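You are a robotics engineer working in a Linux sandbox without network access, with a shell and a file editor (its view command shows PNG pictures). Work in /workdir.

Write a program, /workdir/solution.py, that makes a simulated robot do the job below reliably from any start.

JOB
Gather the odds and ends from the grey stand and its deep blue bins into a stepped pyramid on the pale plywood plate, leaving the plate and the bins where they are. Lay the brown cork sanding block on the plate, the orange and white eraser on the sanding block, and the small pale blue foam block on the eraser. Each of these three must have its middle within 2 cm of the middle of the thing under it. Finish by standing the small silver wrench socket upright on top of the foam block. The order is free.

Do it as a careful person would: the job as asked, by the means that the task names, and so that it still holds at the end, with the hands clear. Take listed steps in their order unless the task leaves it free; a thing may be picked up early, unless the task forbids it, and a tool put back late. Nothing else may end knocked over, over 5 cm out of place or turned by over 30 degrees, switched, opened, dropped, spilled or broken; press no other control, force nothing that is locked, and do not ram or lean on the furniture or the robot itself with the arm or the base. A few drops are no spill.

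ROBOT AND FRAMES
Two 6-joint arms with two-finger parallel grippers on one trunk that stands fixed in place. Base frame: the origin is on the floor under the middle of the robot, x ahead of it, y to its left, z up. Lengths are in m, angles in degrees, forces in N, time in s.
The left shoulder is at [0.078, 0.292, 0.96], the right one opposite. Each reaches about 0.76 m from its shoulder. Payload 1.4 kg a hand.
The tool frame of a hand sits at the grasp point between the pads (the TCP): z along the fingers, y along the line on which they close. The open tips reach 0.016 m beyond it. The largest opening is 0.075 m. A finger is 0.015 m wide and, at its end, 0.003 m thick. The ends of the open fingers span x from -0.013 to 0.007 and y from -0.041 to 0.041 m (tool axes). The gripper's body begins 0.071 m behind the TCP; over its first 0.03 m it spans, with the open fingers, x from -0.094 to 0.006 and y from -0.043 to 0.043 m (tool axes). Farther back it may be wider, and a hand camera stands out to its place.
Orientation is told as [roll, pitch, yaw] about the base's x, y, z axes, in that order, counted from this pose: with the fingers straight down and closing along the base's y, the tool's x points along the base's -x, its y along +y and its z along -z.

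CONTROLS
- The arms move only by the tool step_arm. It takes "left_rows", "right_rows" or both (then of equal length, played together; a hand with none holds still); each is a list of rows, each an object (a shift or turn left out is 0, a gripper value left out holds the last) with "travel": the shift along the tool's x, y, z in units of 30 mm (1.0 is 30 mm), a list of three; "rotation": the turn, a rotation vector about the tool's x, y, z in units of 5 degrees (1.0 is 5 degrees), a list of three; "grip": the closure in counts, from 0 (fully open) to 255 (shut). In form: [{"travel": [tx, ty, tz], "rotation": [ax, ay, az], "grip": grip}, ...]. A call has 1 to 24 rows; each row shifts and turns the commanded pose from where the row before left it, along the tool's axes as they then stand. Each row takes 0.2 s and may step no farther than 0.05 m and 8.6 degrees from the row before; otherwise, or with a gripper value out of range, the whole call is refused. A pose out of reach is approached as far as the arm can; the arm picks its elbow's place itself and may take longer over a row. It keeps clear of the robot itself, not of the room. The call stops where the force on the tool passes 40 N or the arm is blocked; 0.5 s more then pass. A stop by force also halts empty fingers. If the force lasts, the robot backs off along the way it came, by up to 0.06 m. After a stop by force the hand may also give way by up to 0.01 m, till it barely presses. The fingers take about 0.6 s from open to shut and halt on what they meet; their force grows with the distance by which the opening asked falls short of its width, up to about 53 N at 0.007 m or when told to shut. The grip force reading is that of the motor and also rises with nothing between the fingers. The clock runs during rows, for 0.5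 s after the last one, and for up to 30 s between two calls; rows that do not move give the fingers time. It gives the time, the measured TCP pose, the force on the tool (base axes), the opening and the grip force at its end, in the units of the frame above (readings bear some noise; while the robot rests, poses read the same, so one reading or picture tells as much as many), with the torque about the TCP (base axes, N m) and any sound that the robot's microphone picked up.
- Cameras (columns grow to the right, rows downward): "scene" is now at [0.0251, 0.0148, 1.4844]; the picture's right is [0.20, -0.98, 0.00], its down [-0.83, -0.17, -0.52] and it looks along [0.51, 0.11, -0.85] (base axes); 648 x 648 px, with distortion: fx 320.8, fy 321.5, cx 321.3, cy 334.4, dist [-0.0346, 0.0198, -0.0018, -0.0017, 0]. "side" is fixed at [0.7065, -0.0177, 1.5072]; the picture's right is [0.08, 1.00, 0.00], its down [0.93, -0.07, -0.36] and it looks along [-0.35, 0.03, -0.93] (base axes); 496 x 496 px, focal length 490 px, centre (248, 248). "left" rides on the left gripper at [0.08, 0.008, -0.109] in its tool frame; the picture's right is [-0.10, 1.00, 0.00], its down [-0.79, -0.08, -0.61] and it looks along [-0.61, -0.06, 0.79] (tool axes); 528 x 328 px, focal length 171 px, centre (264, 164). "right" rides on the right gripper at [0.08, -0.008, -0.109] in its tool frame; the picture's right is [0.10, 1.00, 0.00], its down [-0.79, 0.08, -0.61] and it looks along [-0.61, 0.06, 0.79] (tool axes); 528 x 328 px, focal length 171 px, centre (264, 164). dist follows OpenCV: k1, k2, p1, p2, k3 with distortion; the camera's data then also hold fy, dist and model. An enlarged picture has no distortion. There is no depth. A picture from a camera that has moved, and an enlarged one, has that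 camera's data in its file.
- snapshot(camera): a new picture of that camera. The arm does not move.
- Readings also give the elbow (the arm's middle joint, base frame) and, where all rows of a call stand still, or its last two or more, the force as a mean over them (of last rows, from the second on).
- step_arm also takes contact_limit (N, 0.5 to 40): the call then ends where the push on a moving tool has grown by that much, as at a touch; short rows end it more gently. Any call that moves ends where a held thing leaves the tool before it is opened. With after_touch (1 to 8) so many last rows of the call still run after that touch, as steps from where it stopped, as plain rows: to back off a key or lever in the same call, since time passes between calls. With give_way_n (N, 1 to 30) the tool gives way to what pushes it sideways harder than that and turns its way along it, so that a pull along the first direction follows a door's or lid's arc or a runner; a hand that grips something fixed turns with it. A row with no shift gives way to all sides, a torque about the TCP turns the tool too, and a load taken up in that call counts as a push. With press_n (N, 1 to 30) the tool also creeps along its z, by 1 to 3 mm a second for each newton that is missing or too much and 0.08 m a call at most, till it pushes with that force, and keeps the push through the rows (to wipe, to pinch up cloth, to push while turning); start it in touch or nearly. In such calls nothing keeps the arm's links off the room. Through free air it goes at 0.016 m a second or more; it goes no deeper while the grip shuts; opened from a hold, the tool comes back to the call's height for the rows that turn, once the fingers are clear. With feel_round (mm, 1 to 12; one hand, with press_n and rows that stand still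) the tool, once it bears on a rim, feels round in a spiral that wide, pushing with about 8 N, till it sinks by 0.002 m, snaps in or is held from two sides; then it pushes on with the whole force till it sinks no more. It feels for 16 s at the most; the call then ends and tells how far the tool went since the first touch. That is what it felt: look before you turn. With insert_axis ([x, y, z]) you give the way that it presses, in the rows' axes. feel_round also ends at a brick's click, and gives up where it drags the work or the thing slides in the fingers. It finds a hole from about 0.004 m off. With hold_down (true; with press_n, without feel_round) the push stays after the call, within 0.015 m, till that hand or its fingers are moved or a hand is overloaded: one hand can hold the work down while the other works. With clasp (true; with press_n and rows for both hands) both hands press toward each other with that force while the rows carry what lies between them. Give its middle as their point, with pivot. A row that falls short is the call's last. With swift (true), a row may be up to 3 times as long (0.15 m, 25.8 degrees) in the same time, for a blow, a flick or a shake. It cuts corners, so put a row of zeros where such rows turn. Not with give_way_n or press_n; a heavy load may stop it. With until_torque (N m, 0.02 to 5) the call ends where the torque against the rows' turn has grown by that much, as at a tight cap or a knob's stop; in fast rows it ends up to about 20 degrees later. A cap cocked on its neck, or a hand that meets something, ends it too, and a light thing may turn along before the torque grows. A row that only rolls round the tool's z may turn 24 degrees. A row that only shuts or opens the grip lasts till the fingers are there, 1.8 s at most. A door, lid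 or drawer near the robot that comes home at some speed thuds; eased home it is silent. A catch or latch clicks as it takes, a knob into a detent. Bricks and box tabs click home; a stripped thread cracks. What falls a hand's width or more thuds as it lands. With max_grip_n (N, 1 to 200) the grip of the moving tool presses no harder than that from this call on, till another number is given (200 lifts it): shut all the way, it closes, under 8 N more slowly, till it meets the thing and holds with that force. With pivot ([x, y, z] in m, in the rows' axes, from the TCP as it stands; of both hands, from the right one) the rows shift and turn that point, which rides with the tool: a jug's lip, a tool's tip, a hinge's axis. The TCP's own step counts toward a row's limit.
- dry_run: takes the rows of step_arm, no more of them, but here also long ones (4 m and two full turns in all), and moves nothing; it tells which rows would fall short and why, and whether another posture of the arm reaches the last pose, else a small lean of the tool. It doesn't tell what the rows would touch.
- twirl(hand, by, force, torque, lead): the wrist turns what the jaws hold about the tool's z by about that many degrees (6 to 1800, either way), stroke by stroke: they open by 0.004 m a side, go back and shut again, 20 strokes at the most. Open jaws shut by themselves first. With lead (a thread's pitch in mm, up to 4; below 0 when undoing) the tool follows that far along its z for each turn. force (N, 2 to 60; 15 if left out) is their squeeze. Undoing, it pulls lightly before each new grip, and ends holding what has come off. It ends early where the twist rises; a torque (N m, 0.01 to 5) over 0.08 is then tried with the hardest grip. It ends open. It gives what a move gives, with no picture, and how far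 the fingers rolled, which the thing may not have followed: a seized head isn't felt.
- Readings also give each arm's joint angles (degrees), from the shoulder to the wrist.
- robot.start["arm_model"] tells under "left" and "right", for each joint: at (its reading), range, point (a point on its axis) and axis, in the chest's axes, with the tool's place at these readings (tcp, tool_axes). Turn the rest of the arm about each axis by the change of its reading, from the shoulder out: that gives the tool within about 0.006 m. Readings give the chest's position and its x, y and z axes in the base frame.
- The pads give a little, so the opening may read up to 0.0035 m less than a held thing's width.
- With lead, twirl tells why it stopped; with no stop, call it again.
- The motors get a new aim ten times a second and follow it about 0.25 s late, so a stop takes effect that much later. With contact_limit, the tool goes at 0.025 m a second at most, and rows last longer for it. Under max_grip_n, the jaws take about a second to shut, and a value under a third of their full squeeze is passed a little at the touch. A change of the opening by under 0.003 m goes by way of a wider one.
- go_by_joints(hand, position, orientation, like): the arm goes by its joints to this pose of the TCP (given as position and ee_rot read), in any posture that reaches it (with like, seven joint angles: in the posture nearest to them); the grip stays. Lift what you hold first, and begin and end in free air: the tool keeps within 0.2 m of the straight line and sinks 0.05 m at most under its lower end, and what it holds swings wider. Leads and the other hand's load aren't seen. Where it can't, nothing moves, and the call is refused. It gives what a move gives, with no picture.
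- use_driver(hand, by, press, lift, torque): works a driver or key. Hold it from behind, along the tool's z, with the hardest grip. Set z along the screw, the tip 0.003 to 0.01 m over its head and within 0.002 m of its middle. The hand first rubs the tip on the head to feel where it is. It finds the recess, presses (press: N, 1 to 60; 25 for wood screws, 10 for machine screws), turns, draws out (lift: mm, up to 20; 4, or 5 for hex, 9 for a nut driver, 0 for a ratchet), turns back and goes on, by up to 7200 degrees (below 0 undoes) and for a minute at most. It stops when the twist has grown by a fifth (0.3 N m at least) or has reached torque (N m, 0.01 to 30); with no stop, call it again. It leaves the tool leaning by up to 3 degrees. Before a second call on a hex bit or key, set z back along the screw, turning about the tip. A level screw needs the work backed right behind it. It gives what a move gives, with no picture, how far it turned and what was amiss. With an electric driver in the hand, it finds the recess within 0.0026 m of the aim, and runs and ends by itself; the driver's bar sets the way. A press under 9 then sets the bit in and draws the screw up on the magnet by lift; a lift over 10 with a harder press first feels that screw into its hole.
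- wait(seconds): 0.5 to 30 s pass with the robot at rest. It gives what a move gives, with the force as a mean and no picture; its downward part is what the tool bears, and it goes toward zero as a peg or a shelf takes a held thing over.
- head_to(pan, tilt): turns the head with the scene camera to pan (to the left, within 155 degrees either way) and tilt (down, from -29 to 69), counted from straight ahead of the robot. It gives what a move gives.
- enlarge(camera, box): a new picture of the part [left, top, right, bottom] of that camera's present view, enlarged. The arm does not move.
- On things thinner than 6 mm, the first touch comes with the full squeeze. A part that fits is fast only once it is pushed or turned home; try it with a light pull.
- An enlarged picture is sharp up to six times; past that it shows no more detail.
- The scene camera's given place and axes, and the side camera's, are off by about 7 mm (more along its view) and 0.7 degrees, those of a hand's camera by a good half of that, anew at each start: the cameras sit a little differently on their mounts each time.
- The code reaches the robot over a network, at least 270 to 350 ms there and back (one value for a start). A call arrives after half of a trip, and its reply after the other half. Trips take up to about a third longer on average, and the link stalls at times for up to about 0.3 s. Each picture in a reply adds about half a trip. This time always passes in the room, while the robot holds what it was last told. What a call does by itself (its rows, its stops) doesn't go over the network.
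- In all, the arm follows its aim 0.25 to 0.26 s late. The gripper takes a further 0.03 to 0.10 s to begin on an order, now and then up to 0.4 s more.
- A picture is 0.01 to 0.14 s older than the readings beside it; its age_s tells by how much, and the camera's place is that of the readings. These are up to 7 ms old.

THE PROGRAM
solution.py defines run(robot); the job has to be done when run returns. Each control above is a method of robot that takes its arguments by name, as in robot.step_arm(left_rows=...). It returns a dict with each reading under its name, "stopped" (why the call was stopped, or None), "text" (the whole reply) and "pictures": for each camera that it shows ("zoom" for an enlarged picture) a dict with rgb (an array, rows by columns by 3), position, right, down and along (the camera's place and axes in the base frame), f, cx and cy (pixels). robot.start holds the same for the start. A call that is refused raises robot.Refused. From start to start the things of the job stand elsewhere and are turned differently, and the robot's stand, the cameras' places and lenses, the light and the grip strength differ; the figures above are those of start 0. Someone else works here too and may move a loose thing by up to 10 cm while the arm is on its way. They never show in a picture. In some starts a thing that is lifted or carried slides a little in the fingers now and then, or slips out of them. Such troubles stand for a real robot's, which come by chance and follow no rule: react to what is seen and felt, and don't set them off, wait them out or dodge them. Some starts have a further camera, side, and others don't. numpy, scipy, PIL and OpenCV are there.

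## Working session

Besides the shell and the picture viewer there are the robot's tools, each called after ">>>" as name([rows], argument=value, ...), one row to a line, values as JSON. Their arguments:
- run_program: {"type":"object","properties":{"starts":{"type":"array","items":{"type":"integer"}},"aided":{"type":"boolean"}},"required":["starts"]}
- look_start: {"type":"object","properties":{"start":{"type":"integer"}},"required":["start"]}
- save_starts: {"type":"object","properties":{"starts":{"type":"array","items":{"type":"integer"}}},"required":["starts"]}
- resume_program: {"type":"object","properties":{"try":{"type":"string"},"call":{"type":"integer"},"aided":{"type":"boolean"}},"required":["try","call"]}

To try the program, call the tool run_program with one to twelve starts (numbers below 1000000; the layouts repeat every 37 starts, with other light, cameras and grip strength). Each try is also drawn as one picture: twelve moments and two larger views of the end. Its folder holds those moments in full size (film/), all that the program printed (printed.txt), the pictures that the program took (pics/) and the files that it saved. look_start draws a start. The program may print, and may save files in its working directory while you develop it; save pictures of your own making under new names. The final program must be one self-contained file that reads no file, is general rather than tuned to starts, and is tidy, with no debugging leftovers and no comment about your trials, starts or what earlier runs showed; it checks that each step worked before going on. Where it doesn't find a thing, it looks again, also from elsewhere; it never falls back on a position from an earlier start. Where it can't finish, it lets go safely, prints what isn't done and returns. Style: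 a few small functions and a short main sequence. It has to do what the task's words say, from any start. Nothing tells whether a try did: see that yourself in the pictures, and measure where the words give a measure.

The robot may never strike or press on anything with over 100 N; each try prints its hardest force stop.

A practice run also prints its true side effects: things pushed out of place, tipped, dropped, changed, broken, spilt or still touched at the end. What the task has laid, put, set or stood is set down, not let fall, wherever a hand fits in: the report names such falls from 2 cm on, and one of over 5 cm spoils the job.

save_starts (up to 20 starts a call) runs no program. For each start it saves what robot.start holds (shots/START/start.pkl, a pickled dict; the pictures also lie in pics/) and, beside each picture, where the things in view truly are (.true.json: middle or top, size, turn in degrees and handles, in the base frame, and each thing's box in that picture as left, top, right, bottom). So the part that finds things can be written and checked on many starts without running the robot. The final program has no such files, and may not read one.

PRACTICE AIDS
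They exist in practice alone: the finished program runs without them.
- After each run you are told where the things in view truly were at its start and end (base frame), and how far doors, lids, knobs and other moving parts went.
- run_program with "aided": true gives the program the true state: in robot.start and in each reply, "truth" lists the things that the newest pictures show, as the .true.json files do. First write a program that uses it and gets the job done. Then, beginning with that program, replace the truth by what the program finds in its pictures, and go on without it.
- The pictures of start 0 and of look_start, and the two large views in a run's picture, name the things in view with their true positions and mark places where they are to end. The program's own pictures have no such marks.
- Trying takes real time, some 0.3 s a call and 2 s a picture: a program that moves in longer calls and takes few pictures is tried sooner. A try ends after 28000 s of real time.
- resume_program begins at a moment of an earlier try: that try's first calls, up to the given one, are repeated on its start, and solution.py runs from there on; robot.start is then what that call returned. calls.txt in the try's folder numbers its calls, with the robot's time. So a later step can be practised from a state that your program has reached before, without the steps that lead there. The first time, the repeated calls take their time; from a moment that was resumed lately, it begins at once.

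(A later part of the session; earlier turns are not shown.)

```bash
cd /workdir && cat src/e_plan.py
```

```text
# ---------------------------------------------------------------- planning

Grip = namedtuple("Grip", "pose contact forward width cost")
Plan = namedtuple("Plan", "cost arm opening grasp release")  # the tool in the thing's frame; the thing at its goal
NO_PLAN = Plan(np.inf, None, None, None, None)
GRIP_FORCE = {"block": 50, "eraser": 25, "foam": 20, "socket": 30}


def points_along(*path):
    return np.vstack([np.linspace(a, b, int(length(np.subtract(b, a)) / 0.005) + 2) for a, b in zip(path, path[1:])])


@functools.lru_cache(maxsize=32)
def finger_points(opening):
    """Points on the long inner edges of the fingers, which sweep in as they close."""
    return np.vstack([points_along(*edge[1:]) for finger in Fingers(opening, pose_of()).corners for edge in finger[::2]])


@functools.lru_cache(maxsize=32)
def hand_points(arm, opening):
    """Points on the edges of fingers, body, motor and camera in the tool frame."""
    parts = [arm.mount[:3, 3] + (0.007, 0, -0.017) + 0.012 * grid(*[(-1, 0, 1)] * 3) @ arm.mount[:3, :3].T,
             points_along((-0.014, 0, -0.121), (0.08, 0, -0.121)), points_along((-0.09, 0, -0.09), (-0.09, 0, -0.125))]
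    for (inner, back, tip, front), side in zip(Fingers(opening, pose_of()).corners, (1, -1)):
        parts += [points_along(*back), points_along(*front), points_along(back[4], front[4]),
                  points_along(inner[0], tip[0]), inner[1:2], tip[1:2],
                  points_along(back[5] * (1, 0, 1), back[5]), points_along(front[5] * (1, 0, 1), front[5]),
                  points_along((-0.094, side * 0.043, -0.095), (0.006, side * 0.043, -0.095)),
                  points_along((-0.044, side * 0.031, -0.095), (-0.044, side * 0.031, -0.2))]
    return np.vstack(parts)


def obstacles(cell, but=None):
    return cell.boxes(but) + cell.bounds()


def yaw_of(axes):
    """The heading of the x axis or, if that stands steeply, of the y axis."""
    return np.degrees(np.arctan2(*axes[1::-1, 0 if abs(axes[2, 0]) < 0.7 else 1]))


def crowding(poses, points, boxes):
    """Cost of coming near boxes: the fingertips need 3 mm, the rest of the hand 14 mm."""
    wanted = np.float32(np.interp(-points[:, 2], (-0.012, 0.045), (0.003, 0.014)))
    room = (distance_to(boxes, np.float32(apply(poses, points))) / wanted).reshape(len(poses), -1).min(1)
    return np.where(room > 0.1, 10 * (1 - np.minimum(room, 1)) ** 2, np.inf)


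def strain(arm, poses):
    """Cost of working near the arm's limits, at these poses and on the way down to them."""
    cost, steep = np.full(poses.shape[:-2], np.inf), poses[..., 2, 2] < -0.45
    margin = np.minimum(arm.margin(poses[steep]), arm.margin(raised(poses[steep], 0.13)) + 3)
    swing = length(poses[steep][:, :3, 1] - arm.pose()[:3, 1])
    cost[steep] = np.where(margin > 0, 3 * ramp(margin, 16, 0) ** 2 + 0.15 * swing + arm.dread(poses[steep]), np.inf)
    return cost


def blind_way(cell, arm, thing, poses):
    """How much of the way down to these poses a bin's wall hides the thing from the hand's camera."""
    walls = [box for other in cell.bins if other.covers(thing.middle, 0.1) for box in other.boxes()]
    eyes = (poses @ arm.mount)[..., None, :3, 3] + np.outer(np.arange(0.01, 0.16, 0.02), UP)
    return 0.02 * hidden_by(walls, thing.middle, eyes.reshape(-1, 3)).reshape(eyes.shape[:-1]).sum(-1)


def grip_places(thing, reach):
    """How far from its middle a thing of this half length may be gripped, and the costs."""
    play = reach - 0.011
    shifts = np.linspace(-play, play, 2 * int(play / 0.0095) + 1) if play > 0.0095 else [0.0]
    end = {0.006 - reach: 2.5} if thing.kind in ("eraser", "foam") else {}
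    return {**{shift: (shift / 0.035) ** 2 for shift in shifts}, **end}


def grips_on(thing):
    """Ways to hold a thing squarely as it lies."""
    upright = thing.kind == "socket" and abs(thing.pose[2, 2]) > 0.7
    for heading in about(2, np.arange(0, 360, 15) if upright else yaw_of(thing.pose) + np.arange(0, 360, 90)):
        forward, width = heading[:, 0], 2 * thing.extent(heading[:, 1])
        places = grip_places(thing, thing.extent(forward)) if width < WIDEST - 0.008 else {}
        for pitch, (shift, cost) in itertools.product(range(-44, 57, 4), places.items()):
            axes, slope = heading @ about(1, -pitch) @ FINGERS_DOWN, np.radians(pitch)
            sunk = (grip_depth(thing) - 0.008 * abs(np.sin(slope))) / 2
            contact = np.r_[(thing.middle + shift * forward)[:2], thing.top - sunk]
            pad = np.array([-0.003, 0, 0.016]) - np.array([0.1, 0, 1]) * sunk / np.cos(slope)
            yield Grip(pose_of(contact - axes @ pad, axes), contact, forward, width, cost + (pitch / (25 if upright else 45)) ** 2)


def grip_depth(thing):
    return 0.65 * (thing.top - thing.foot) + 0.001


def leaning_grasps(thing, grip, opening):
    """The grip rolled, turned or made shallower, as beside a wall; the closing fingers square the thing."""
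    roll, yaw, lift = grid(np.arange(-18, 19, 3), (-24, -16, -8, -4, 0, 4, 8, 16, 24), (0, 0.005)).T
    slant, depth = np.abs(np.sin(np.radians(roll))) / 2, grip_depth(thing)
    lift += np.maximum(0, opening * slant - (thing.top - thing.foot - depth - 0.001))
    bite = depth - lift - grip.width * slant
    leans = about(2, yaw) @ turn(np.radians(roll)[:, None] * grip.forward)
    poses = pose_of(grip.contact + lift[:, None] * UP, leans) @ pose_of(-grip.contact) @ grip.pose
    costs = (roll / 10) ** 2 + (yaw / 13) ** 2 + 100 * lift + 4 * ramp(bite, 0.007, 0.003) ** 2
    return poses[bite > 0.003], costs[bite > 0.003]


def openings_for(width):
    """How far the fingers may open round a thing, and the cost of leaving it little room."""
    return {min(WIDEST, width + 2 * play): cost for play, cost in ((0.0045, 1.0), (0.007, 0.4), (0.015, 0.0))}


class Goal:
    """Where a thing is to be set down: in the middle of another thing, or at a spot on the stand."""

    def __init__(self, support=None, base=None, spot=None):
        self.support, self.base, self.spot = support, base, spot

    @property
    def middle(self):
        """The middle of the support, drawn inward where that overhangs the base on which it lies."""
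        if not self.base:
            return self.support.middle if self.support else self.spot
        offset = (self.support.middle - self.base.middle) @ self.base.pose[:3, :3]
        safe = np.maximum(self.base.half - 0.011, 0)
        overhang = np.clip(offset - np.clip(offset, -safe, safe), -0.006, 0.006)
        return self.support.middle - self.base.pose[:3, :3] @ overhang / 2

    @property
    def level(self):
        return self.support.top if self.support else STAND_TOP

    def pose(self, kind, axes):
        """The thing's pose there for axes relative to the support."""
        axes = about(2, yaw_of(self.support.pose) if self.support else 0) @ axes
        foot = np.r_[self.middle[:2], self.level]
        return pose_of(foot + np.multiply.outer(np.abs(axes[..., 2, :]) @ SIZES[kind] / 2, UP), axes)

    def turns(self, kind):
        """The ways in which the thing may lie there, and their costs: flat and in line is best."""
        sides, yaws = SIDES[:2 if self.support else RESTS[kind][-1] + 2], np.arange(0, 360, 15)
        askew = np.abs(np.sin(np.radians(yaws))) * (0.0 if kind == "socket" or not self.support else 0.8)
        costs = askew[:, None] + np.array([0.0, 2.0, 6.0, 6.0, 6.0, 6.0])[:len(sides)]
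        return (about(2, yaws)[:, None] @ sides).reshape(-1, 3, 3), costs.ravel()


def cheapest(poses, costs, *shapes):
    """Cost and index of the best pose, counting the worst crowding of the shapes, each (points, boxes)."""
    best, order = (np.inf, 0), np.argsort(costs)
    for batch in np.split(order, (8, 32, 96)):
        batch = batch[costs[batch] < best[0]]
        if len(batch):
            best = min(best, *zip(costs[batch] + np.max([crowding(poses[batch], *shape) for shape in shapes], 0), batch))
    return best


def releasing(kind, goal, axes, holds):
    """Tool poses that set a thing down with the tool at `holds` in its frame, and its fall if the tips stick out."""
    poses = goal.pose(kind, axes) @ holds
    tips = apply(poses, grid(FINGER[0, 1:3], (-0.02, 0.02), FINGER[:1, 0]))
    falls = np.maximum(goal.level + 0.002 - tips[..., 2].min(-1), 0)
    return raised(poses, falls[..., None]), falls


def release_options(arm, kind, goal, holds):
    """Tool poses for all the ways in which the thing may lie at the goal, and their costs."""
    axes, costs = goal.turns(kind)
    poses, falls = releasing(kind, goal, axes, holds[..., None, :, :])
    return poses, costs + strain(arm, poses) + np.where(falls < 0.015, 600 * falls, np.inf)


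class Planner:
    """Finds how one of these arms can take a thing, as it now lies, to a goal in one grip."""

    def __init__(self, cell, thing, arms):
        self.thing, self.arms, self.grips = thing, arms, list(grips_on(thing))
        self.to_thing = np.linalg.inv(thing.pose)
        self.holds = self.to_thing @ np.array([grip.pose for grip in self.grips])
        self.everything, self.others = obstacles(cell), obstacles(cell, thing)
        self.cell, self.grasps = cell, {}

    def grasp(self, arm, k, opening):
        """Cost and pose of the best way to get the fingers round the thing for a grip."""
        if (arm, k, opening) not in self.grasps:
            poses, costs = leaning_grasps(self.thing, self.grips[k], opening)
            costs += strain(arm, poses) + (blind_way(self.cell, arm, self.thing, poses) / 0.11) ** 2
            cost, index = cheapest(poses, costs, (hand_points(arm, opening), self.everything),
                                   (finger_points(self.grips[k].width), self.others))
            self.grasps[arm, k, opening] = cost, self.to_thing @ poses[index]
        return self.grasps[arm, k, opening]

    def easiest(self, limit):
        """The least cost of gripping the thing at all, if that is under the limit."""
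        for arm, (k, grip) in itertools.product(self.arms, sorted(enumerate(self.grips), key=lambda item: item[1].cost)):
            for opening, tight in openings_for(grip.width).items():
                if grip.cost + tight < limit:
                    limit = min(limit, grip.cost + tight + self.grasp(arm, k, opening)[0])
        return limit

    def plan(self, goal):
        best, options = NO_PLAN, []
        for arm in self.arms:
            releases, costs = release_options(arm, self.thing.kind, goal, self.holds)
            options += [(grip.cost + tight + costs[k], arm, k, opening, releases[k])
                        for k, grip in enumerate(self.grips) for opening, tight in openings_for(grip.width).items()]
        for costs, arm, k, opening, releases in sorted(options, key=lambda option: option[0].min()):
            if costs.min() >= best.cost:
                break
            cost, grasp = self.grasp(arm, k, opening)
            if cost + costs.min() < best.cost:
                cost, index = cheapest(releases, cost + costs, (hand_points(arm, opening), self.others),
                                       (finger_points(self.grips[k].width), self.others))
                if cost < best.cost:
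                    best = Plan(cost, arm, opening, grasp, goal.pose(self.thing.kind, goal.turns(self.thing.kind)[0][index]))
        return best


def free_spots(cell, thing, near):
    """Goals on clear parts of the stand, those near a point first."""
    spots = apply(cell.stand.pose, grid(*(np.arange(-reach, reach, 0.01) for reach in cell.stand.half[:2] - 0.07), [0]))
    spots[:, 2] = STAND_TOP
    spots = spots[distance_to(cell.boxes(thing, 0.02), np.float32(spots)) > thing.half.max()]
    spots = spots[cell.ground("plate", spots) == STAND_TOP]
    while len(spots):
        spot = spots[np.argmin(length(spots - near))]
        spots = spots[length(spots - spot) > 0.06]
        yield Goal(spot=spot)


def plan_route(cell, planner, goal):
    """The first leg of the best way to the goal: straight there or, to grip anew, by way of the stand."""
    thing, plan = planner.thing, planner.plan(goal) if goal else NO_PLAN
    cost, route = plan.cost, (plan, goal)
    for count, stop in enumerate(free_spots(cell, thing, cell.things["plate"].middle) if cost > 4.5 else ()):
        if count >= (8 if cost < np.inf else 20):
            break
        first = planner.plan(stop)
        if first.cost + 1.5 < cost:
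            with supposing(thing, first.release):
                total = first.cost + 1.5 + (Planner(cell, thing, cell.arms).plan(goal).cost if goal else 0.0)
            if total < cost:
                cost, route = total, (first, stop)
    return route


@contextlib.contextmanager
def supposing(thing, pose):
    lying, thing.pose = thing.pose, pose
    yield
    thing.pose = lying


def room_round(cell, thing, pose):
    """How far the thing at this pose is from the others, and from the walls of the bin that it is in."""
    points = np.float32(apply(pose, grid((-1, 1), (-1, 1), (-1, 1)) * thing.half))
    rooms = [distance_to(cell.boxes(thing), points)]
    for other in cell.bins:
        outside = distance_to([(other.pose, other.half + UP)], points)
        rooms.append(-outside - BIN_WALL if other.covers(thing.middle) else outside)
    return np.min(rooms)


def pushes_on(cell, thing):
    """Straight pushes with a fingertip that does not slide: its start, its end, and where the thing ends."""
    inertia = (np.sum(thing.half ** 2) - thing.extent(UP) ** 2) / 3.5
    least = min(0.003, room_round(cell, thing, thing.pose) - 0.002)
    for yaw, along, slant in grid(yaw_of(thing.pose) + np.arange(0, 360, 90), np.linspace(-0.8, 0.8, 5), (-35, -18, 0, 18, 35)):
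        (inward, sideways, _), step = about(2, yaw).T, 0.005 * about(2, yaw + slant)[:, 0]
        point = thing.middle - inward * thing.extent(inward) + along * sideways * thing.extent(sideways)
        pose, start = thing.pose, point - 0.012 * inward
        for count in range(1, 15):
            offset = point - pose[:3, 3]
            spin = np.degrees(np.cross(offset, step)[2] / (inertia + offset @ offset))
            pose, point, slant = pose_of(point + step, about(2, spin)) @ pose_of(-point) @ pose, point + step, slant - spin
            if abs(slant) > 45 or room_round(cell, thing, pose) < max(least, 0.001):
                break
            if count >= 5 and count % 3 == 2:
                yield start, point - 1.2 * step, pose


def awkwardness(cell, thing, pose):
    """A rough cost for gripping the thing at this pose: how near it is to others, how askew in a bin."""
    askew = sum(np.sin(2 * np.radians(yaw_of(pose) - yaw_of(other.pose))) ** 2 for other in cell.bins if other.covers(pose[:3, 3]))
    return 6 * ramp(room_round(cell, thing, pose), 0.04, 0.0) ** 2 + 2 * askew


def pushing_poses(cell, thing, arm, start, end):
    """Cost and tool poses, from start to end, of the best way to lead the shut fingertips along a push."""
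    yaw, pitch, roll = grid(np.arange(0, 360, 15), np.arange(-36, 49, 12), np.arange(-30, 31, 6)).T
    axes = about(2, yaw + yaw_of(cell.bins[0].pose)) @ about(0, roll) @ about(1, -pitch) @ FINGERS_DOWN
    height = thing.foot + 0.003 + np.abs(axes[:, 2, :2]) @ (0.0075, 0.004)
    tips = np.linspace(start, end, 3) * (1, 1, 0) + height[:, None, None] * UP
    poses = pose_of(tips - (axes @ (-0.0025, 0, 0.016))[:, None], axes[:, None])
    costs, points = (pitch / 45) ** 2 + (roll / 30) ** 2 + strain(arm, poses).max(1), hand_points(arm, 0.0)
    usable = np.isfinite(costs)
    if usable.any():
        costs[usable] += crowding(poses[usable, 0], points, thing.boxes())
    cost, index = cheapest(poses, costs, (points, obstacles(cell, thing)))
    return cost, poses[index]


def plan_push(cell, thing, limit):
    """An arm and its poses in the thing's frame for a push after which a grip costs less than the limit."""
    pushes = sorted(((awkwardness(cell, thing, push[2]) + 10 * length(push[1] - push[0]), *push)
                     for push in pushes_on(cell, thing)), key=lambda push: push[0])
    best, tried = None, []
    for rough, start, end, pose in pushes[:200]:
        if len(tried) > 8 or rough > limit:
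            break
        if any(length(twist_between(pose, other) * (1, 1, 0, 0, 0, 0.03)) < 0.018 for other in tried):
            continue
        cost, poses, arm = min(((*pushing_poses(cell, thing, arm, start, end), arm) for arm in cell.arms), key=lambda way: way[0])
        if cost / 2 < limit:
            tried.append(pose)
            with supposing(thing, pose):
                total = cost / 2 + Planner(cell, thing, cell.arms).easiest(limit - cost / 2)
            if total < limit - 0.01:
                best, limit = (arm, np.linalg.inv(thing.pose) @ poses), total
    return best
```

```bash
cd /workdir && cat src/f_work.py
```

```text
# ---------------------------------------------------------------- moving things

def swept_points(arm):
    """Points of the hand and of what it holds, in the tool frame."""
    load = apply(arm.held.pose, grid(*[np.linspace(-1, 1, 5)] * 3) * arm.held.half) if arm.held else np.zeros((0, 3))
    return np.vstack([hand_points(arm, arm.opening), load])


def is_clear(cell, arm, poses, gap=0.025):
    points = np.float32(apply(poses, swept_points(arm)))
    return (points[..., 2].min() > STAND_TOP + gap and distance_to(cell.boxes(), points).min() > gap
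            and distance_to(cell.bounds(), points).min() > 0)


def best_slant(cell, arm, pose):
    """The drift that leaves the hand most room from bins and furniture on its way up from a pose."""
    slants = grid(*[np.linspace(-0.15, 0.15, 7)] * 2, [0])
    poses = raised(pose, np.arange(0.04, 0.17, 0.015)[:, None], slants[:, None])
    walls = [box for other in [*cell.bins, cell.stand] if other for box in other.boxes()] + cell.bounds()[1:]
    room = distance_to(walls, np.float32(apply(poses, swept_points(arm))))
    costs = (ramp(room.min(2), 0.025, -0.005) ** 2 + ramp(arm.margin(poses), 5, 0)).sum(1)
    return slants[np.argmin(costs + 0.5 * length(slants))]


def way_up(cell, arm, pose, least, gap=0.025):
    """Poses from this one up to where the hand is well clear of everything."""
    lifts = np.arange(0, 0.25, 0.005)
    poses = raised(pose, lifts[:, None], best_slant(cell, arm, pose))
    last = next((k for k, lift in enumerate(lifts) if lift >= least and is_clear(cell, arm, poses[k], gap)), len(lifts))
    return poses[:last + 1]


def hovering(cell, arm, pose, least=0.06, gap=0.025):
    return way_up(cell, arm, pose, least, gap)[-1]


def is_near(arm, pose):
    """Whether the hand is about over or under a pose, and turned like it."""
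    way = twist_between(arm.pose(), pose)
    return length(way[:2]) < 0.008 and length(way[3:]) < 0.1


def back_off(cell, arm, least=0.0):
    path = way_up(cell, arm, arm.pose(), least)
    if len(path) > 2:
        arm.follow(arm.angles_for(path[1:]), 0.015)


def travel(cell, arm, goal):
    """By the joints to a pose in free air, no higher on the way than need be."""
    start = arm.pose()
    for level in np.arange(min(start[2, 3], goal[2, 3]), 1.1, 0.02):
        up, over = (raised(pose, max(0.0, level - pose[2, 3])) for pose in (start, goal))
        sweep = np.linspace(arm.angles_for(up), arm.angles_for(over), 30)
        if is_clear(cell, arm, arm.pose_at(sweep[1:]), 0.02):
            return arm.follow(np.vstack([arm.angles_for(straight(start, up)), sweep, arm.angles_for(straight(over, goal))]))
    raise Trouble(f"the {arm.hand} arm has no clear way")


def park(cell, arm):
    """Out of the head camera's view and the other arm's way."""
    goal = pose_of((0.34, 0.3 * arm.side, 1.08), about(1, -40) @ FINGERS_DOWN)
    if length((arm.pose() - goal)[:3, 3]) > 0.04:
        back_off(cell, arm)
        travel(cell, arm, goal)


def descend(cell, arm, target, stops):
    """Down toward target() in stages, each (height above it, the thing that must be in view there)."""
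    slant = best_slant(cell, arm, target())
    for height, wanted in stops:
        if arm.pose()[2, 3] > target()[2, 3] + height + 0.012:
            arm.move(raised(target(), height, slant))
            look(cell, arm, wanted)
        arm.settle(raised(target(), min(height, arm.pose()[2, 3] - target()[2, 3]), slant), 0.001 + 0.03 * height)


def make_way(cell, arm):
    park(cell, cell.arms[arm is cell.arms[0]])
    back_off(cell, arm)


def push(cell, thing, arm, poses):
    """Leads the shut fingertips through these poses, given in the thing's frame, to move it into the open."""
    make_way(cell, arm)
    arm.grip(0.0, 10)
    travel(cell, arm, hovering(cell, arm, thing.pose @ poses[0], gap=0.039))
    look(cell, arm, thing)
    descend(cell, arm, lambda: thing.pose @ poses[0], [(0.07, thing), (0.025, thing)])
    start, _, end = thing.pose @ poses
    cell.lose(thing)
    cell.handled.add(thing.kind)
    for pose in (start, end, straight(end, start, 8)[1]):
        arm.move(pose, 0.006, free=False)
    back_off(cell, arm)


def hover_to_grip(cell, thing, plan, goal):
    """Brings the hand over the thing, looks, and plans again with what it saw."""
    arm = plan.arm
    make_way(cell, arm)
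    for gap, last in ((0.039, False), (0.025, False), (0.025, True)):
        if abs(arm.opening - plan.opening) > 0.003:
            arm.grip(plan.opening)
        least = np.clip(blind_way(cell, arm, thing, thing.pose @ plan.grasp) + 0.02, 0.06, 0.15)
        travel(cell, arm, hovering(cell, arm, thing.pose @ plan.grasp, least, gap))
        look(cell, arm, thing)
        limit, plan = plan.cost + 3, plan if last else Planner(cell, thing, [arm]).plan(goal)
        if plan.cost > limit:
            raise Trouble(f"the {thing.kind} is harder to get at than it seemed")
        if is_near(arm, hovering(cell, arm, thing.pose @ plan.grasp, least)) and abs(arm.opening - plan.opening) < 0.003:
            break
    return plan


def close_on(arm, thing):
    """Shuts the fingers, which centre and square the thing. If they stay wider than it is, it sits askew."""
    arm.grip(0.0, GRIP_FORCE[thing.kind])
    pose, up = np.linalg.inv(arm.pose()) @ thing.pose, arm.pose()[2, :3]
    face = np.sign(pose[1, :3]) * (np.abs(pose[1, :3]) == np.abs(pose[1, :3]).max())
    if thing.kind == "socket" and not face[2]:
        face = unit(pose[1, :3] * (1, 1, 0))
    excess = arm.opening - 2 * thing.extent(thing.pose[:3, :3] @ face)
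    if abs(excess) > 0.006:
        raise Trouble(f"the fingers did not close on the {thing.kind}")
    squaring = np.cross(pose[:3, :3] @ face, (0, 1, 0))
    axes = turn(squaring if excess < 0.0005 else up * (squaring @ up)) @ pose[:3, :3]
    arm.held = make_thing(thing.kind, pose_of(pose[:3, 3] * (1, 0, 1), axes))


def check_hold(arm):
    if arm.has_lost_load():
        kind, arm.held = arm.held.kind, None
        raise Trouble(f"the {kind} has slipped out of the fingers")


def pick(cell, thing, plan):
    arm = plan.arm

    def target():
        return thing.pose @ plan.grasp

    descend(cell, arm, target, [(0.06, thing), (grip_depth(thing) + 0.011, thing)])
    cell.handled.add(thing.kind)
    arm.move(target(), 0.01, free=False)
    look(cell, arm, thing)
    arm.settle(target(), 0.0025, free=False)
    if length((arm.pose() - target())[:3, 3]) > 0.007:
        arm.snags.append(target())
        raise Trouble(f"the fingers did not get round the {thing.kind}")
    cell.forget(thing)
    close_on(arm, thing)
    back_off(cell, arm, 0.03)
    return arm


def hover_to_release(cell, arm, goal):
    """Carries the held thing over the goal and looks. Gives how it is to lie and how far to open."""
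    kind, width = arm.held.kind, arm.opening
    for attempt in range(3):
        poses, costs = release_options(arm, kind, goal, np.linalg.inv(arm.held.pose))
        boxes = obstacles(cell)
        cost, index, opening = min(
            (*cheapest(poses, costs + tight, (hand_points(arm, opening), boxes), (finger_points(width), boxes)), opening)
            for opening, tight in openings_for(width).items())
        if not np.isfinite(cost):
            return None
        over = hovering(cell, arm, poses[index], 0.045)
        if attempt and is_near(arm, over):
            break
        travel(cell, arm, over)
        check_hold(arm)
        look(cell, arm, goal.support)
    return goal.turns(kind)[0][index], opening


def touch_down(arm, pose):
    """Lowers the load onto its support; anew, and less deep, if pressing has made the soft arm swerve."""
    height = -0.001 if arm.held.kind == "socket" else 0.0005
    for again in (True, True, False):
        arm.move(raised(pose, height), 0.005, free=False)
        miss = (arm.pose() - pose)[:3, 3]
        if not again or length(miss[:2]) < 0.004 + 0.3 * (arm.held.half.max() - 0.0175):
            break
        height = np.clip(miss[2], height, 0.004)
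        arm.move(raised(arm.pose(), 0.008))
        arm.settle(raised(pose, height + 0.007), 0.0015)


def set_down(cell, arm, goal):
    """Sets the held thing down at the goal or, where this grip does not allow it, on the stand."""
    cell.doubt_stack()
    for goal in itertools.chain([goal] if goal else [], free_spots(cell, arm.held, arm.pose()[:3, 3])):
        choice = hover_to_release(cell, arm, goal)
        if choice:
            break
    else:
        raise Trouble(f"there is no room to set the {arm.held.kind} down")
    thing, (axes, opening) = arm.held, choice

    def target():
        return releasing(thing.kind, goal, axes, np.linalg.inv(thing.pose))[0]

    descend(cell, arm, target, [(0.045, goal.support), (0.01, None)])
    check_hold(arm)
    touch_down(arm, target())
    lying = goal.pose(thing.kind, axes)
    lying[:2, 3] = (arm.pose() @ thing.pose)[:2, 3]
    arm.grip(opening)
    arm.held, thing.pose = None, lying
    cell.enter(thing, spread(0.001, 0.0004, 0.4, 2.0) if goal.support else spread(0.004, 0.0004, 0.4, 4.0))
    cell.doubt_stack()
    back_off(cell, arm, 0.05)
    look(cell, arm, thing)


# ---------------------------------------------------------------- the job

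def missing(cell):
    known = list(cell.things) + [arm.held.kind for arm in cell.arms if arm.held]
    return ["bin"] * (2 - len(cell.bins)) + [kind for kind in STACK if kind not in known]


def viewpoint(cell, arm, spot):
    """Cost and tool pose of this hand's best view down on a spot, ahead of its fingers."""
    yaw, pitch = grid(np.arange(0, 360, 15), (-15, 0, 15, 30)).T
    axes, spot = about(2, yaw) @ about(1, -pitch) @ FINGERS_DOWN, np.r_[spot[:2], STAND_TOP + 0.01]
    eyes = spot - 0.31 * axes @ arm.mount[:3, :3] @ about(0, 22)[:, 2]
    poses, ring = pose_of(eyes - axes @ arm.mount[:3, 3], axes), spot + 0.06 * about(2, np.arange(0, 360, 30))[:, :, 0]
    hidden = np.array([hidden_by(cell.boxes(), eye, ring).mean() for eye in eyes])
    costs = ((pitch + 15) / 30) ** 2 + 10 * hidden + np.where(arm.margin(poses) > 5, 3 * bool(arm.held), np.inf)
    costs += 0.3 * length(twist_between(arm.pose(), poses) * (4, 4, 4, 1, 1, 1)) + arm.dread(poses)
    cost, index = cheapest(poses, costs, (swept_points(arm), obstacles(cell)))
    return cost, poses[index]


def inspect(cell, spot):
    """Searches round a spot with a hand camera."""
    cost, pose, arm = min(((*viewpoint(cell, arm, spot), arm) for arm in cell.arms), key=lambda way: way[0])
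    if cost < np.inf:
        make_way(cell, arm)
        travel(cell, arm, hovering(cell, arm, pose, 0.0))
        view = look(cell, arm)
        for kind in missing(cell):
            locate(cell, arm, view, kind, around(spot, 0.15))


def survey(cell):
    """Finds whatever is not known: where it was last, else with the head camera, else in the bins and all over."""
    while cell.lost_at and missing(cell):
        inspect(cell, cell.lost_at.pop(0))
    cell.lost_at.clear()
    if missing(cell) or not cell.stand:
        for arm in cell.arms:
            park(cell, arm)
        view = cell.head.close_up(corners(WORK_AREA))
        for kind in missing(cell):
            locate(cell, cell.head, view, kind, WORK_AREA)
        if not cell.stand and "bin" not in missing(cell):
            locate_stand(cell, view)
    for spot in [other.middle for other in cell.bins] + list(grid((0.4, 0.62), (0.1, -0.1, -0.3))):
        if missing(cell):
            inspect(cell, spot)
    cell.handled.update(missing(cell))
    return bool(cell.stand) and not missing(cell)


def is_stacked(cell, kind):
    """Whether it lies flat, safely and centred on the thing that belongs under it."""
    thing, support = cell.things.get(kind), cell.things.get(STACK[STACK.index(kind) - 1])
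    return bool(thing and support and rests_on(thing, support) and support.covers(thing.middle, -0.004)
                and length((thing.middle - support.middle)[:2]) < 0.017 and abs(thing.pose[2, 2]) > 0.95)


def not_done(cell):
    return [kind for kind in STACK[1:] if not is_stacked(cell, kind)]


def next_move(cell):
    """The kind to move next and its goal; None for a thing that only has to get out of the way."""
    kind = not_done(cell)[0]
    goal = Goal(*[cell.things[lower] for lower in STACK[:STACK.index(kind)]][:-3:-1])
    for arm in cell.arms:
        if arm.held:
            return arm.held.kind, goal if arm.held.kind == kind else None
    pile = [goal.support, cell.things[kind]]
    for upper in STACK[STACK.index(kind) + 1:]:
        pile += [cell.things[upper]] * any(rests_on(cell.things[upper], lower) for lower in pile)
    return (kind, goal) if len(pile) == 2 else (pile[-1].kind, None)


def move_next(cell):
    kind, goal = next_move(cell)
    arm = next((arm for arm in cell.arms if arm.held), None)
    if arm is None:
        thing = cell.things[kind]
        planner = Planner(cell, thing, cell.arms)
        (plan, goal), cost = plan_route(cell, planner, goal), planner.easiest(15)
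        way = plan_push(cell, thing, cost - 1.5) if cost > 6.5 else None
        if way:
            return push(cell, thing, *way)
        if plan is NO_PLAN:
            cell.lose(thing)
            raise Trouble(f"no hand can take the {kind} where it belongs")
        plan = hover_to_grip(cell, thing, plan, goal)
        try:
            arm = pick(cell, thing, plan)
        except Trouble:
            cell.lose(thing)
            raise
    set_down(cell, arm, goal)


def final_check(cell):
    """With both hands clear, the head camera must see the whole stack."""
    for arm in cell.arms:
        park(cell, arm)
    view = cell.head.close_up(corners(around(cell.things["plate"].middle, 0.1)))
    unseen = [thing for thing in map(cell.things.get, STACK) if not observe(cell, cell.head, view, thing, 0.8)]
    for thing in unseen[::-1]:
        if not cell.load_on(thing) and is_amiss(cell, cell.head, view, thing):
            cell.lose(thing)
    return not not_done(cell)


def recover(cell):
    """After trouble: open empty hands a little and lift both clear."""
    for arm in cell.arms:
        try:
            if arm.held:
                check_hold(arm)
        except Trouble as trouble:
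            print(trouble)
        try:
            if arm.shut and not arm.held:
                arm.grip(min(arm.opening + 0.02, WIDEST))
            back_off(cell, arm)
        except Trouble as trouble:
            print(trouble)


def let_go(cell):
    """Sets down whatever is still held and takes both hands away."""
    for arm in cell.arms * 3:
        try:
            if arm.held:
                set_down(cell, arm, None)
            park(cell, arm)
        except (Trouble, cell.robot.Refused) as trouble:
            print(trouble)
            recover(cell)


def run(robot):
    cell = Cell(robot)
    for _ in range(20):
        try:
            if not any(survey(cell) for _ in range(3)):
                print("Not found:", ", ".join(missing(cell)))
                break
            if not_done(cell):
                move_next(cell)
            elif final_check(cell):
                print("The stack stands.")
                return
        except (Trouble, robot.Refused, ValueError) as trouble:
            print(trouble)
            recover(cell)
    let_go(cell)
    print("Not stacked:", ", ".join(not_done(cell)))
```

```bash
cd /workdir && cat src/c_arm.py; cat t58.py t59.py t57.py
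```

```text
# ---------------------------------------------------------------- arms and cameras

class Linkage:
    """Kinematics of one arm in degrees: a yaw, three pitches, a yaw and a roll."""
    AXES = (2, 1, 1, 1, 2, 0)
    LEAST_BEND = 7.0

    def __init__(self, start, hand):
        model, joints = start["arm_model"][hand], [0, 1, 3, 4, 5, 6]
        points, axes, ranges, at = (np.array(model[key])[joints] for key in ("point", "axis", "range", "at"))
        chest = pose_of(start["chest position"], np.transpose(start["chest axes"]))
        points, axes = apply(chest, points), unit(axes @ chest[:3, :3].T)
        tool = chest @ pose_of(model["tcp"], np.transpose(model["tool_axes"]))
        wrist = points[4] + axes[4] * ((points[5] - points[4]) @ axes[4])
        self.base = np.r_[points[0, :2], points[1, 2]]
        self.links = np.r_[0, length(np.diff([self.base, *points[1:4], wrist], axis=0)), 0]
        self.to_tool = pose_of(axes=about(1, 90)) @ pose_of((tool[:3, 3] - wrist) @ tool[:3, :3])
        angles = self.angles(tool)
        signs = np.sign((self.motions(angles)[3:].T * axes).sum(1))
        self.limits = np.sort(angles[:, None] + signs[:, None] * (ranges - at[:, None]), 1)
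        self.limits[2, 0] = max(self.limits[2, 0], self.LEAST_BEND)

    def frames(self, angles):
        steps = [pose_of((link, 0, 0), about(axis, angles[..., k]))
                 for k, (link, axis) in enumerate(zip(self.links, self.AXES))]
        return list(itertools.accumulate([pose_of(self.base)] + steps, np.matmul))[1:]

    def pose(self, angles):
        return self.frames(angles)[-1] @ self.to_tool

    def motions(self, angles):
        """The tool's twist for one degree of each joint, as columns."""
        frames, tool = self.frames(angles), self.pose(angles)[:3, 3]
        axes = np.array([frame[:3, axis] for frame, axis in zip(frames, self.AXES)])
        return np.radians(np.hstack([np.cross(axes, [tool - frame[:3, 3] for frame in frames]), axes])).T

    def angles(self, pose):
        """Joint angles for tool poses; the elbow comes out straight where one is out of reach."""
        _, offset, upper, fore, short, _ = self.links
        wrist = pose @ np.linalg.inv(self.to_tool)
        x, y, z = (wrist[..., k, 3] - self.base[k] for k in range(3))
        yaw = np.arctan2(y, x)
        local = about(2, -np.degrees(yaw)) @ wrist[..., :3, :3]
        pitch = np.pi / 2 - np.arctan2(local[..., 0, 0], -local[..., 2, 0])
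        out, down = np.hypot(x, y) - offset - short * np.cos(pitch), -z - short * np.sin(pitch)
        bend = np.arccos(np.clip((out ** 2 + down ** 2 - upper ** 2 - fore ** 2) / (2 * upper * fore), -1, 1))
        shoulder = np.arctan2(down, out) - np.arctan2(fore * np.sin(bend), upper + fore * np.cos(bend))
        return np.degrees(np.stack([yaw, shoulder, bend, pitch - shoulder - bend,
                                    np.arcsin(np.clip(local[..., 1, 0], -1, 1)),
                                    np.arctan2(-local[..., 1, 2], local[..., 1, 1])], -1))

    def margin(self, angles):
        """Degrees to the nearest limit. The wrist must also stay ahead of the trunk or above it."""
        wrist = self.frames(angles)[3][..., :3, 3] - TRUNK[1]
        return np.minimum(300 * np.maximum(wrist[..., 0] - 0.049, wrist[..., 2]),
                          np.minimum(angles - self.limits[:, 0], self.limits[:, 1] - angles).min(-1))


class Unknown:
    """Six numbers that the pictures reveal bit by bit."""

    def __init__(self):
        self.value = np.zeros(6)

    def correct(self, change):
        self.value = self.value + change


class Belief:
    """Kalman filter over the things' poses and the robot's errors, six numbers to a part."""

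    def __init__(self):
        self.slots, self.covariance = {}, np.zeros((0, 0))

    def loosen(self, part, covariance, keep=1.0):
        """Adds doubt about a part, after keeping only so much of its former error."""
        if part not in self.slots:
            self.slots[part] = slice(len(self.covariance), len(self.covariance) + 6)
            self.covariance = np.pad(self.covariance, (0, 6))
        slot = self.slots[part]
        self.covariance[slot] *= keep
        self.covariance[:, slot] *= keep
        self.covariance[slot, slot] += covariance

    def matrix(self, links):
        matrix = np.zeros((6, len(self.covariance)))
        for part, link in links.items():
            matrix[:, self.slots[part]] = link
        return matrix

    def doubt(self, links):
        """Covariance of a twist that depends on the parts through the matrices in `links`."""
        return self.matrix(links) @ self.covariance @ self.matrix(links).T

    def update(self, links, prior, found):
        shared = self.covariance @ self.matrix(links).T
        change = shared @ np.linalg.solve(prior, found.twist)
        gain = found.information @ np.linalg.inv(np.eye(6) + prior @ found.information)
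        self.covariance = self.covariance - shared @ (gain + gain.T) @ shared.T / 2
        for part, slot in self.slots.items():
            part.correct(change[slot])


def enlarged(robot, camera, pose, points):
    """An enlarged picture of the part of a camera's view that holds these points."""
    picture = robot.start["pictures"][camera]
    pixels, (rows, columns) = View(picture, pose).pixels(points), picture["rgb"].shape[:2]
    half = int(np.clip(np.ptp(pixels, axis=0).max() / 2, rows / 12, rows // 2))
    x, y = np.clip((pixels.min(0) + pixels.max(0)) / 2, half, (columns - half, rows - half)).astype(int).tolist()
    return robot.enlarge(camera=camera, box=[x - half, y - half, x + half, y + half])["pictures"]["zoom"]


class Head:
    """The head camera."""

    def __init__(self, robot, belief):
        self.robot, self.error, self.white = robot, Unknown(), None
        belief.loosen(self.error, spread(0.007, 0.009, 0.6, 0.6))

    def camera(self):
        return nudged(camera_pose(self.robot.start["pictures"]["scene"]), self.error.value)

    def camera_errors(self):
        return {self.error: np.eye(6)}

    def close_up(self, points):
        view = View(enlarged(self.robot, "scene", self.camera(), points), self.camera())
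        self.white = view.balance(points.mean(0), self.white)
        return view


class Arm:
    """One arm: where it truly is, and how to get it to a true pose in spite of its friction."""
    FRICTION = np.array([0.23, 0.85, 0.4, 0.3, 0.27, 0.27])  # degrees that a joint stops short
    STRETCH = np.array([0, -0.5, 1, -0.5, 0, 0])  # a motion that a nearly straight arm reads poorly
    DRIFT = spread(0.0025, 0.0025, 0.5, 0.5)  # the part of its error that changes with posture

    def __init__(self, robot, hand, belief):
        self.robot, self.hand, self.belief = robot, hand, belief
        self.side = 1 if hand == "left" else -1
        self.linkage = Linkage(robot.start, hand)
        self.offsets, self.drift = Unknown(), Unknown()
        self.read(robot.start)
        self.aim = self.angles
        self.ways, self.friction, self.sag = np.zeros(6), self.FRICTION, np.zeros(6)
        self.held, self.shut, self.white, self.mount_known, self.snags = None, False, None, False, []
        picture = robot.start["pictures"][hand]
        self.mount = np.linalg.inv(self.linkage.pose(self.angles)) @ camera_pose(picture)
        self.view(picture, WORK_AREA.mean(0))
        self.forget_errors()

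    def forget_errors(self):
        """The joints' offsets tilt the hand by degrees but shift the fingertips only a little."""
        places = pose_of(grid((0.35, 0.55), [0.15 * self.side], [0.65]), FINGERS_DOWN)
        shifts = np.vstack([self.linkage.motions(angles)[:3] for angles in self.linkage.angles(places)])
        information = np.diag(np.array([1.0, 2.0, 3.0, 4.0, 2.0, 2.0]) ** -2) + shifts.T @ shifts / 0.009 ** 2
        for part, covariance in ((self.offsets, np.linalg.inv(information)), (self.drift, self.DRIFT)):
            part.value = np.zeros(6)
            self.belief.loosen(part, covariance, keep=0.0)

    def read(self, reply):
        axes = Rotation.from_euler("xyz", reply[self.hand + "_ee_rot"], degrees=True).as_matrix() @ FINGERS_DOWN
        self.angles = self.linkage.angles(pose_of(reply[self.hand + "_position"], axes))
        self.opening = reply[self.hand + "_grip_width"]

    def pose_at(self, angles):
        """The tool's true pose at these joint readings."""
        return nudged(self.linkage.pose(angles + self.offsets.value), self.drift.value)

    def angles_for(self, pose):
        return self.linkage.angles(nudged(pose, -self.drift.value)) - self.offsets.value

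    def margin(self, pose):
        """Degrees between the joints and their limits at true poses. Those of a nearly straight elbow count for less."""
        angles = self.angles_for(pose)
        spare = angles[..., 2] + min(self.offsets.value[2], 0) - Linkage.LEAST_BEND
        return np.minimum(self.linkage.margin(angles), np.minimum(spare, abs(spare) * (abs(spare) + 14) / 62))

    def pose(self):
        return self.pose_at(self.angles)

    def camera(self):
        return self.pose() @ self.mount

    def camera_errors(self):
        to_camera = lever(self.pose()[:3, :3] @ self.mount[:3, 3])
        return {self.offsets: to_camera @ self.linkage.motions(self.angles + self.offsets.value), self.drift: to_camera}

    def view(self, picture, spot):
        """The hand camera's picture in the tool frame. The open fingers tell how the camera sits."""
        view = View(picture, self.camera())
        self.white = view.balance(spot, self.white)
        view.pose, fingers = self.mount, Fingers(self.opening, pose_of())
        if not self.mount_known and self.opening > WIDEST - 0.002 and view.focal < 250:
            link = -lever(-view.eye)
            found = fit(view, fingers, [], link @ spread(0.0035, 0.0035, 0.4, 0.4) @ link.T)
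            self.mount_known = found.strength > 0.55
            if self.mount_known:
                view.pose = self.mount = nudged(self.mount, np.linalg.solve(link, found.twist))
        for finger in fingers.corners:
            view.mask(finger[:, :4].reshape(-1, 3))
            view.mask(finger[:, 3:].reshape(-1, 3))
        view.mask(grid((-0.094, 0.007), (-0.05, 0.05), (-0.058, -0.16)))
        return view

    def close_up(self, points):
        view = self.view(enlarged(self.robot, self.hand, self.camera(), points), points.mean(0))
        self.hide_load(view)
        return view

    def hide_load(self, view):
        """Masks the held thing in a view in the tool frame, and takes that view into the base frame."""
        if self.held:
            view.mask(apply(self.held.pose, grid(*[(-1, 1)] * 3) * self.held.half))
        view.pose = self.camera()

    def step(self, rows, **options):
        """Plays rows. Gives why the robot stopped early, if it did."""
        for first in range(0, len(rows), 24):
            before = self.angles
            reply = self.robot.step_arm(**{self.hand + "_rows": rows[first:first + 24]}, **options)
            self.read(reply)
            keep = np.exp(-np.abs(self.angles - before).max() / 50)
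            self.drift.value *= keep
            self.belief.loosen(self.drift, (1 - keep ** 2) * self.DRIFT, keep)
            if reply["stopped"] or "out of reach" in reply["text"]:
                self.aim = self.angles + self.sag
                return reply["stopped"] or "out of reach"
        return None

    def rows_along(self, aims, pace):
        """Rows through these joint angles at `pace` metres a row; slower with a stretched arm, which would swing."""
        poses = self.linkage.pose(aims)
        twists = twist_between(poses[:-1], poses[1:])
        bending = np.abs(np.diff(aims[:, 2])) * ramp(aims[1:, 2], 75, 40)
        effort = np.max([length(twists[:, :3]) / pace, length(twists[:, 3:]) / 0.125, bending / (100 * pace)], 0)
        effort = np.r_[0, effort.cumsum()]
        marks = np.linspace(0, effort[-1], int(effort[-1]) + 2)
        poses = self.linkage.pose(np.stack([np.interp(marks, effort, joint) for joint in aims.T], 1))
        return [{"travel": (step[:3, 3] / 0.03).tolist(), "rotation": np.degrees(turn_vector(step[:3, :3]) / 5).tolist()}
                for step in np.linalg.inv(poses[:-1]) @ poses[1:]]

    def follow(self, path, pace=0.03, free=True):
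        """Moves through joint readings. Each joint is led by its friction, learnt in free air."""
        aims = [self.aim]
        for before, angles in zip([self.angles, *path], path):
            self.ways = np.clip(self.ways + (angles - before) / 0.08, -1, 1)
            aims.append(np.clip(angles + self.ways * self.friction + self.sag, *(self.linkage.limits + (-3, 0)).T))
        self.aim = aims[-1]
        stopped = self.step(self.rows_along(np.array(aims), pace) + [{}])
        goal = self.pose_at(path[-1])
        if stopped or (free and length((goal - self.pose())[:3, 3]) > 0.03):
            if not self.has_lost_load():
                self.snags.append(goal)
            raise Trouble(f"the {self.hand} arm stopped: {stopped or 'held up'}")
        miss = path[-1] - self.angles
        miss -= ramp(self.angles[2], 35, 15) * miss[2] * self.STRETCH
        if free and np.abs(miss).max() < 2.5:
            self.sag = self.sag + 0.5 * miss
            self.friction = np.clip(self.friction + 0.2 * miss * self.ways, 0.3 * self.FRICTION, 1.6 * self.FRICTION)

    def move(self, goal, pace=0.015, free=True):
        """Straight to a true pose."""
        path = straight(self.pose(), goal)
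        if self.margin(path[-1]) < -2:
            raise Trouble(f"the {self.hand} arm cannot reach there")
        self.follow(self.angles_for(path[1:]), pace, free)

    def settle(self, goal, tolerance, free=True):
        """Corrects until the tool is within `tolerance` of the goal sideways, twice that in height."""
        for _ in range(4):
            if length((self.pose() - goal)[:3, 3] * (1, 1, 0.5)) < tolerance:
                break
            self.move(goal, free=free)

    def dread(self, poses):
        """Cost of poses that are like those which the hand has failed to get to."""
        cost = np.zeros(poses.shape[:-2])
        for snag in self.snags:
            apart = length((poses - snag)[..., :2, 3]) / 0.04, length(length((poses - snag)[..., :3, :3])) / 0.5
            cost += 2.5 * np.exp(-np.hypot(*apart) ** 2)
        return cost

    def has_lost_load(self):
        return self.held is not None and self.opening < self.held.half.min()

    def grip(self, opening, force=200):
        self.shut = opening == 0
        stopped = self.step([{"grip": round(255 * (1 - opening / WIDEST))}, {}], max_grip_n=force)
        if stopped:
            raise Trouble(f"the {self.hand} fingers stopped: {stopped}")
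import sys,time
from rep import *
D=pickle.load(open('/tmp/sock.pkl','rb')); part=int(sys.argv[1])
def view_of(cell,src,p,spot):
    p={**p,'rgb':cv2.imdecode(p['rgb'],1)}
    if src=='head':
        v=m.View(p,m.nudged(m.camera_pose(p),cell.head.error.value)); v.balance(m.WORK_AREA.mean(0),None); cell.stand=None; return v,m.WORK_AREA
    arm=next(a for a in cell.arms if a.hand==src); v=arm.view(p,spot); arm.hide_load(v); return v,m.around(spot+(.04,-.03,0),.15)
if __name__=='__main__':
    res=[]; t0=time.time()
    for d,n,src,cell,p,true in D[part::2]:
        v,area=view_of(cell,src,p,true); cell.handled=set(sys.argv[2:])
        F=m.search(cell,v,'socket',area); order=[]
        for f in F:
            if all(m.length(f.middle-o.middle)>.02 for o in order): order.append(f)
        rank=next((k for k,f in enumerate(order) if m.length((f.middle-true)[:2])<.015),9)
        res.append((src=='head',rank,len(order)))
        if rank>0: print(d,n,src,'rank',rank,[f'{f.merit:.2f}' for f in order],(true*1000).round())
    R=np.array(res)
    for h in (1,0): A=R[R[:,0]==h]; print('head' if h else 'hand',len(A),'ranks',np.bincount(A[:,1],minlength=10),'false finds',(A[:,2]-(A[:,1]<9)).mean().round(2))
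    print('time',time.time()-t0)
import sys; sys.argv=['x','0']
from t58 import *
np.set_printoptions(precision=2,suppress=True,linewidth=220)
out=[]
for d,n,src,cell,p,true in D:
    v,area=view_of(cell,src,p,true); model=m.make_thing('socket',m.pose_of())
    S=m.grid(*(np.arange(lo,hi,.002) for lo,hi in area.T),[0.628]); L=v.likeness('hole')
    def ring(S,r,c): return m.sample(L,v.pixels(S[:,None]+r*m.about(2,np.arange(c)*360/c)[:,:,0]))[...,0]
    S=S[(ring(S,0,1)-ring(S,.009,4)>.02).all(1)]
    S=S[~m.hidden_by(cell.boxes(),v.eye,S)&(m.distance_to(cell.boxes(),np.float32(S-.011*m.UP))>.006)]
    c=np.nanmean(ring(S,.0025,4),1)[:,None]
    out.append((d,n,src,S,true,c-ring(S,.0088,12),c-ring(S,.013,12),c-ring(S,.02,12)))
pickle.dump(out,open('/tmp/rings.pkl','wb'))
# data for the socket search: head surveys and high hand views in which the socket stands on the stand
import sys,glob
from rep import *
out=[]; seen=set()
for d in sorted(glob.glob('runs/0[12]*'),reverse=True):
    s=d.split('start')[1]
    if s in seen: continue
    try: calls,fits=pickle.load(open(d+'/log.pkl','rb'))
    except Exception: continue
    try:
        T={t['name']:t for c in calls[:6] for t in c[2].get('truth') or []}
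        if 'wrench socket' not in T: continue
        ns=[n for n,c in enumerate(calls) if c[0]=='snapshot']; cell,arm=cell_at(calls,ns[0])
        n=next(n for n,c in enumerate(calls) if c[0]=='enlarge'); off=cell.things['plate'].middle-T['plywood hatch blank']['centre']
        cell.things.pop('socket',None); cell.robot=cell.head.robot=None
        for a in cell.arms: a.robot=None
        if not hasattr(cell,'lost_at'): continue
        out.append((d[5:],n,'head',cell,calls[n][2]['pictures']['zoom'],np.array(T['wrench socket']['centre'])+off)); seen.add(s)
        k=0
        for n in ns:
            cell,arm=cell_at(calls,n); t=cell.things.get('socket'); T={t['name']:t for t in calls[n][2].get('truth') or []}
            if t and abs(t.foot-.6)<.002 and 'wrench socket' in T and T['wrench socket'].get('tilt',0)<5 and m.length(t.middle-T['wrench socket']['centre'])<.022 and arm.pose()[2,3]>.72 and k<2:
                v=arm.view(pic(calls[n]),t.middle); arm.hide_load(v)
                if m.share_in_view(cell,v,t)>.95 and v.scale(t.middle)>450:
                    cell.things.pop('socket'); cell.robot=cell.head.robot=None
                    for a in cell.arms: a.robot=None
                    out.append((d[5:],n,arm.hand,cell,calls[n][2]['pictures'][arm.hand],t.middle.copy())); k+=1
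    except Exception as e: print(d,repr(e)[:80])
pickle.dump(out,open('/tmp/sock.pkl','wb')); print(len(out),len(seen))
```

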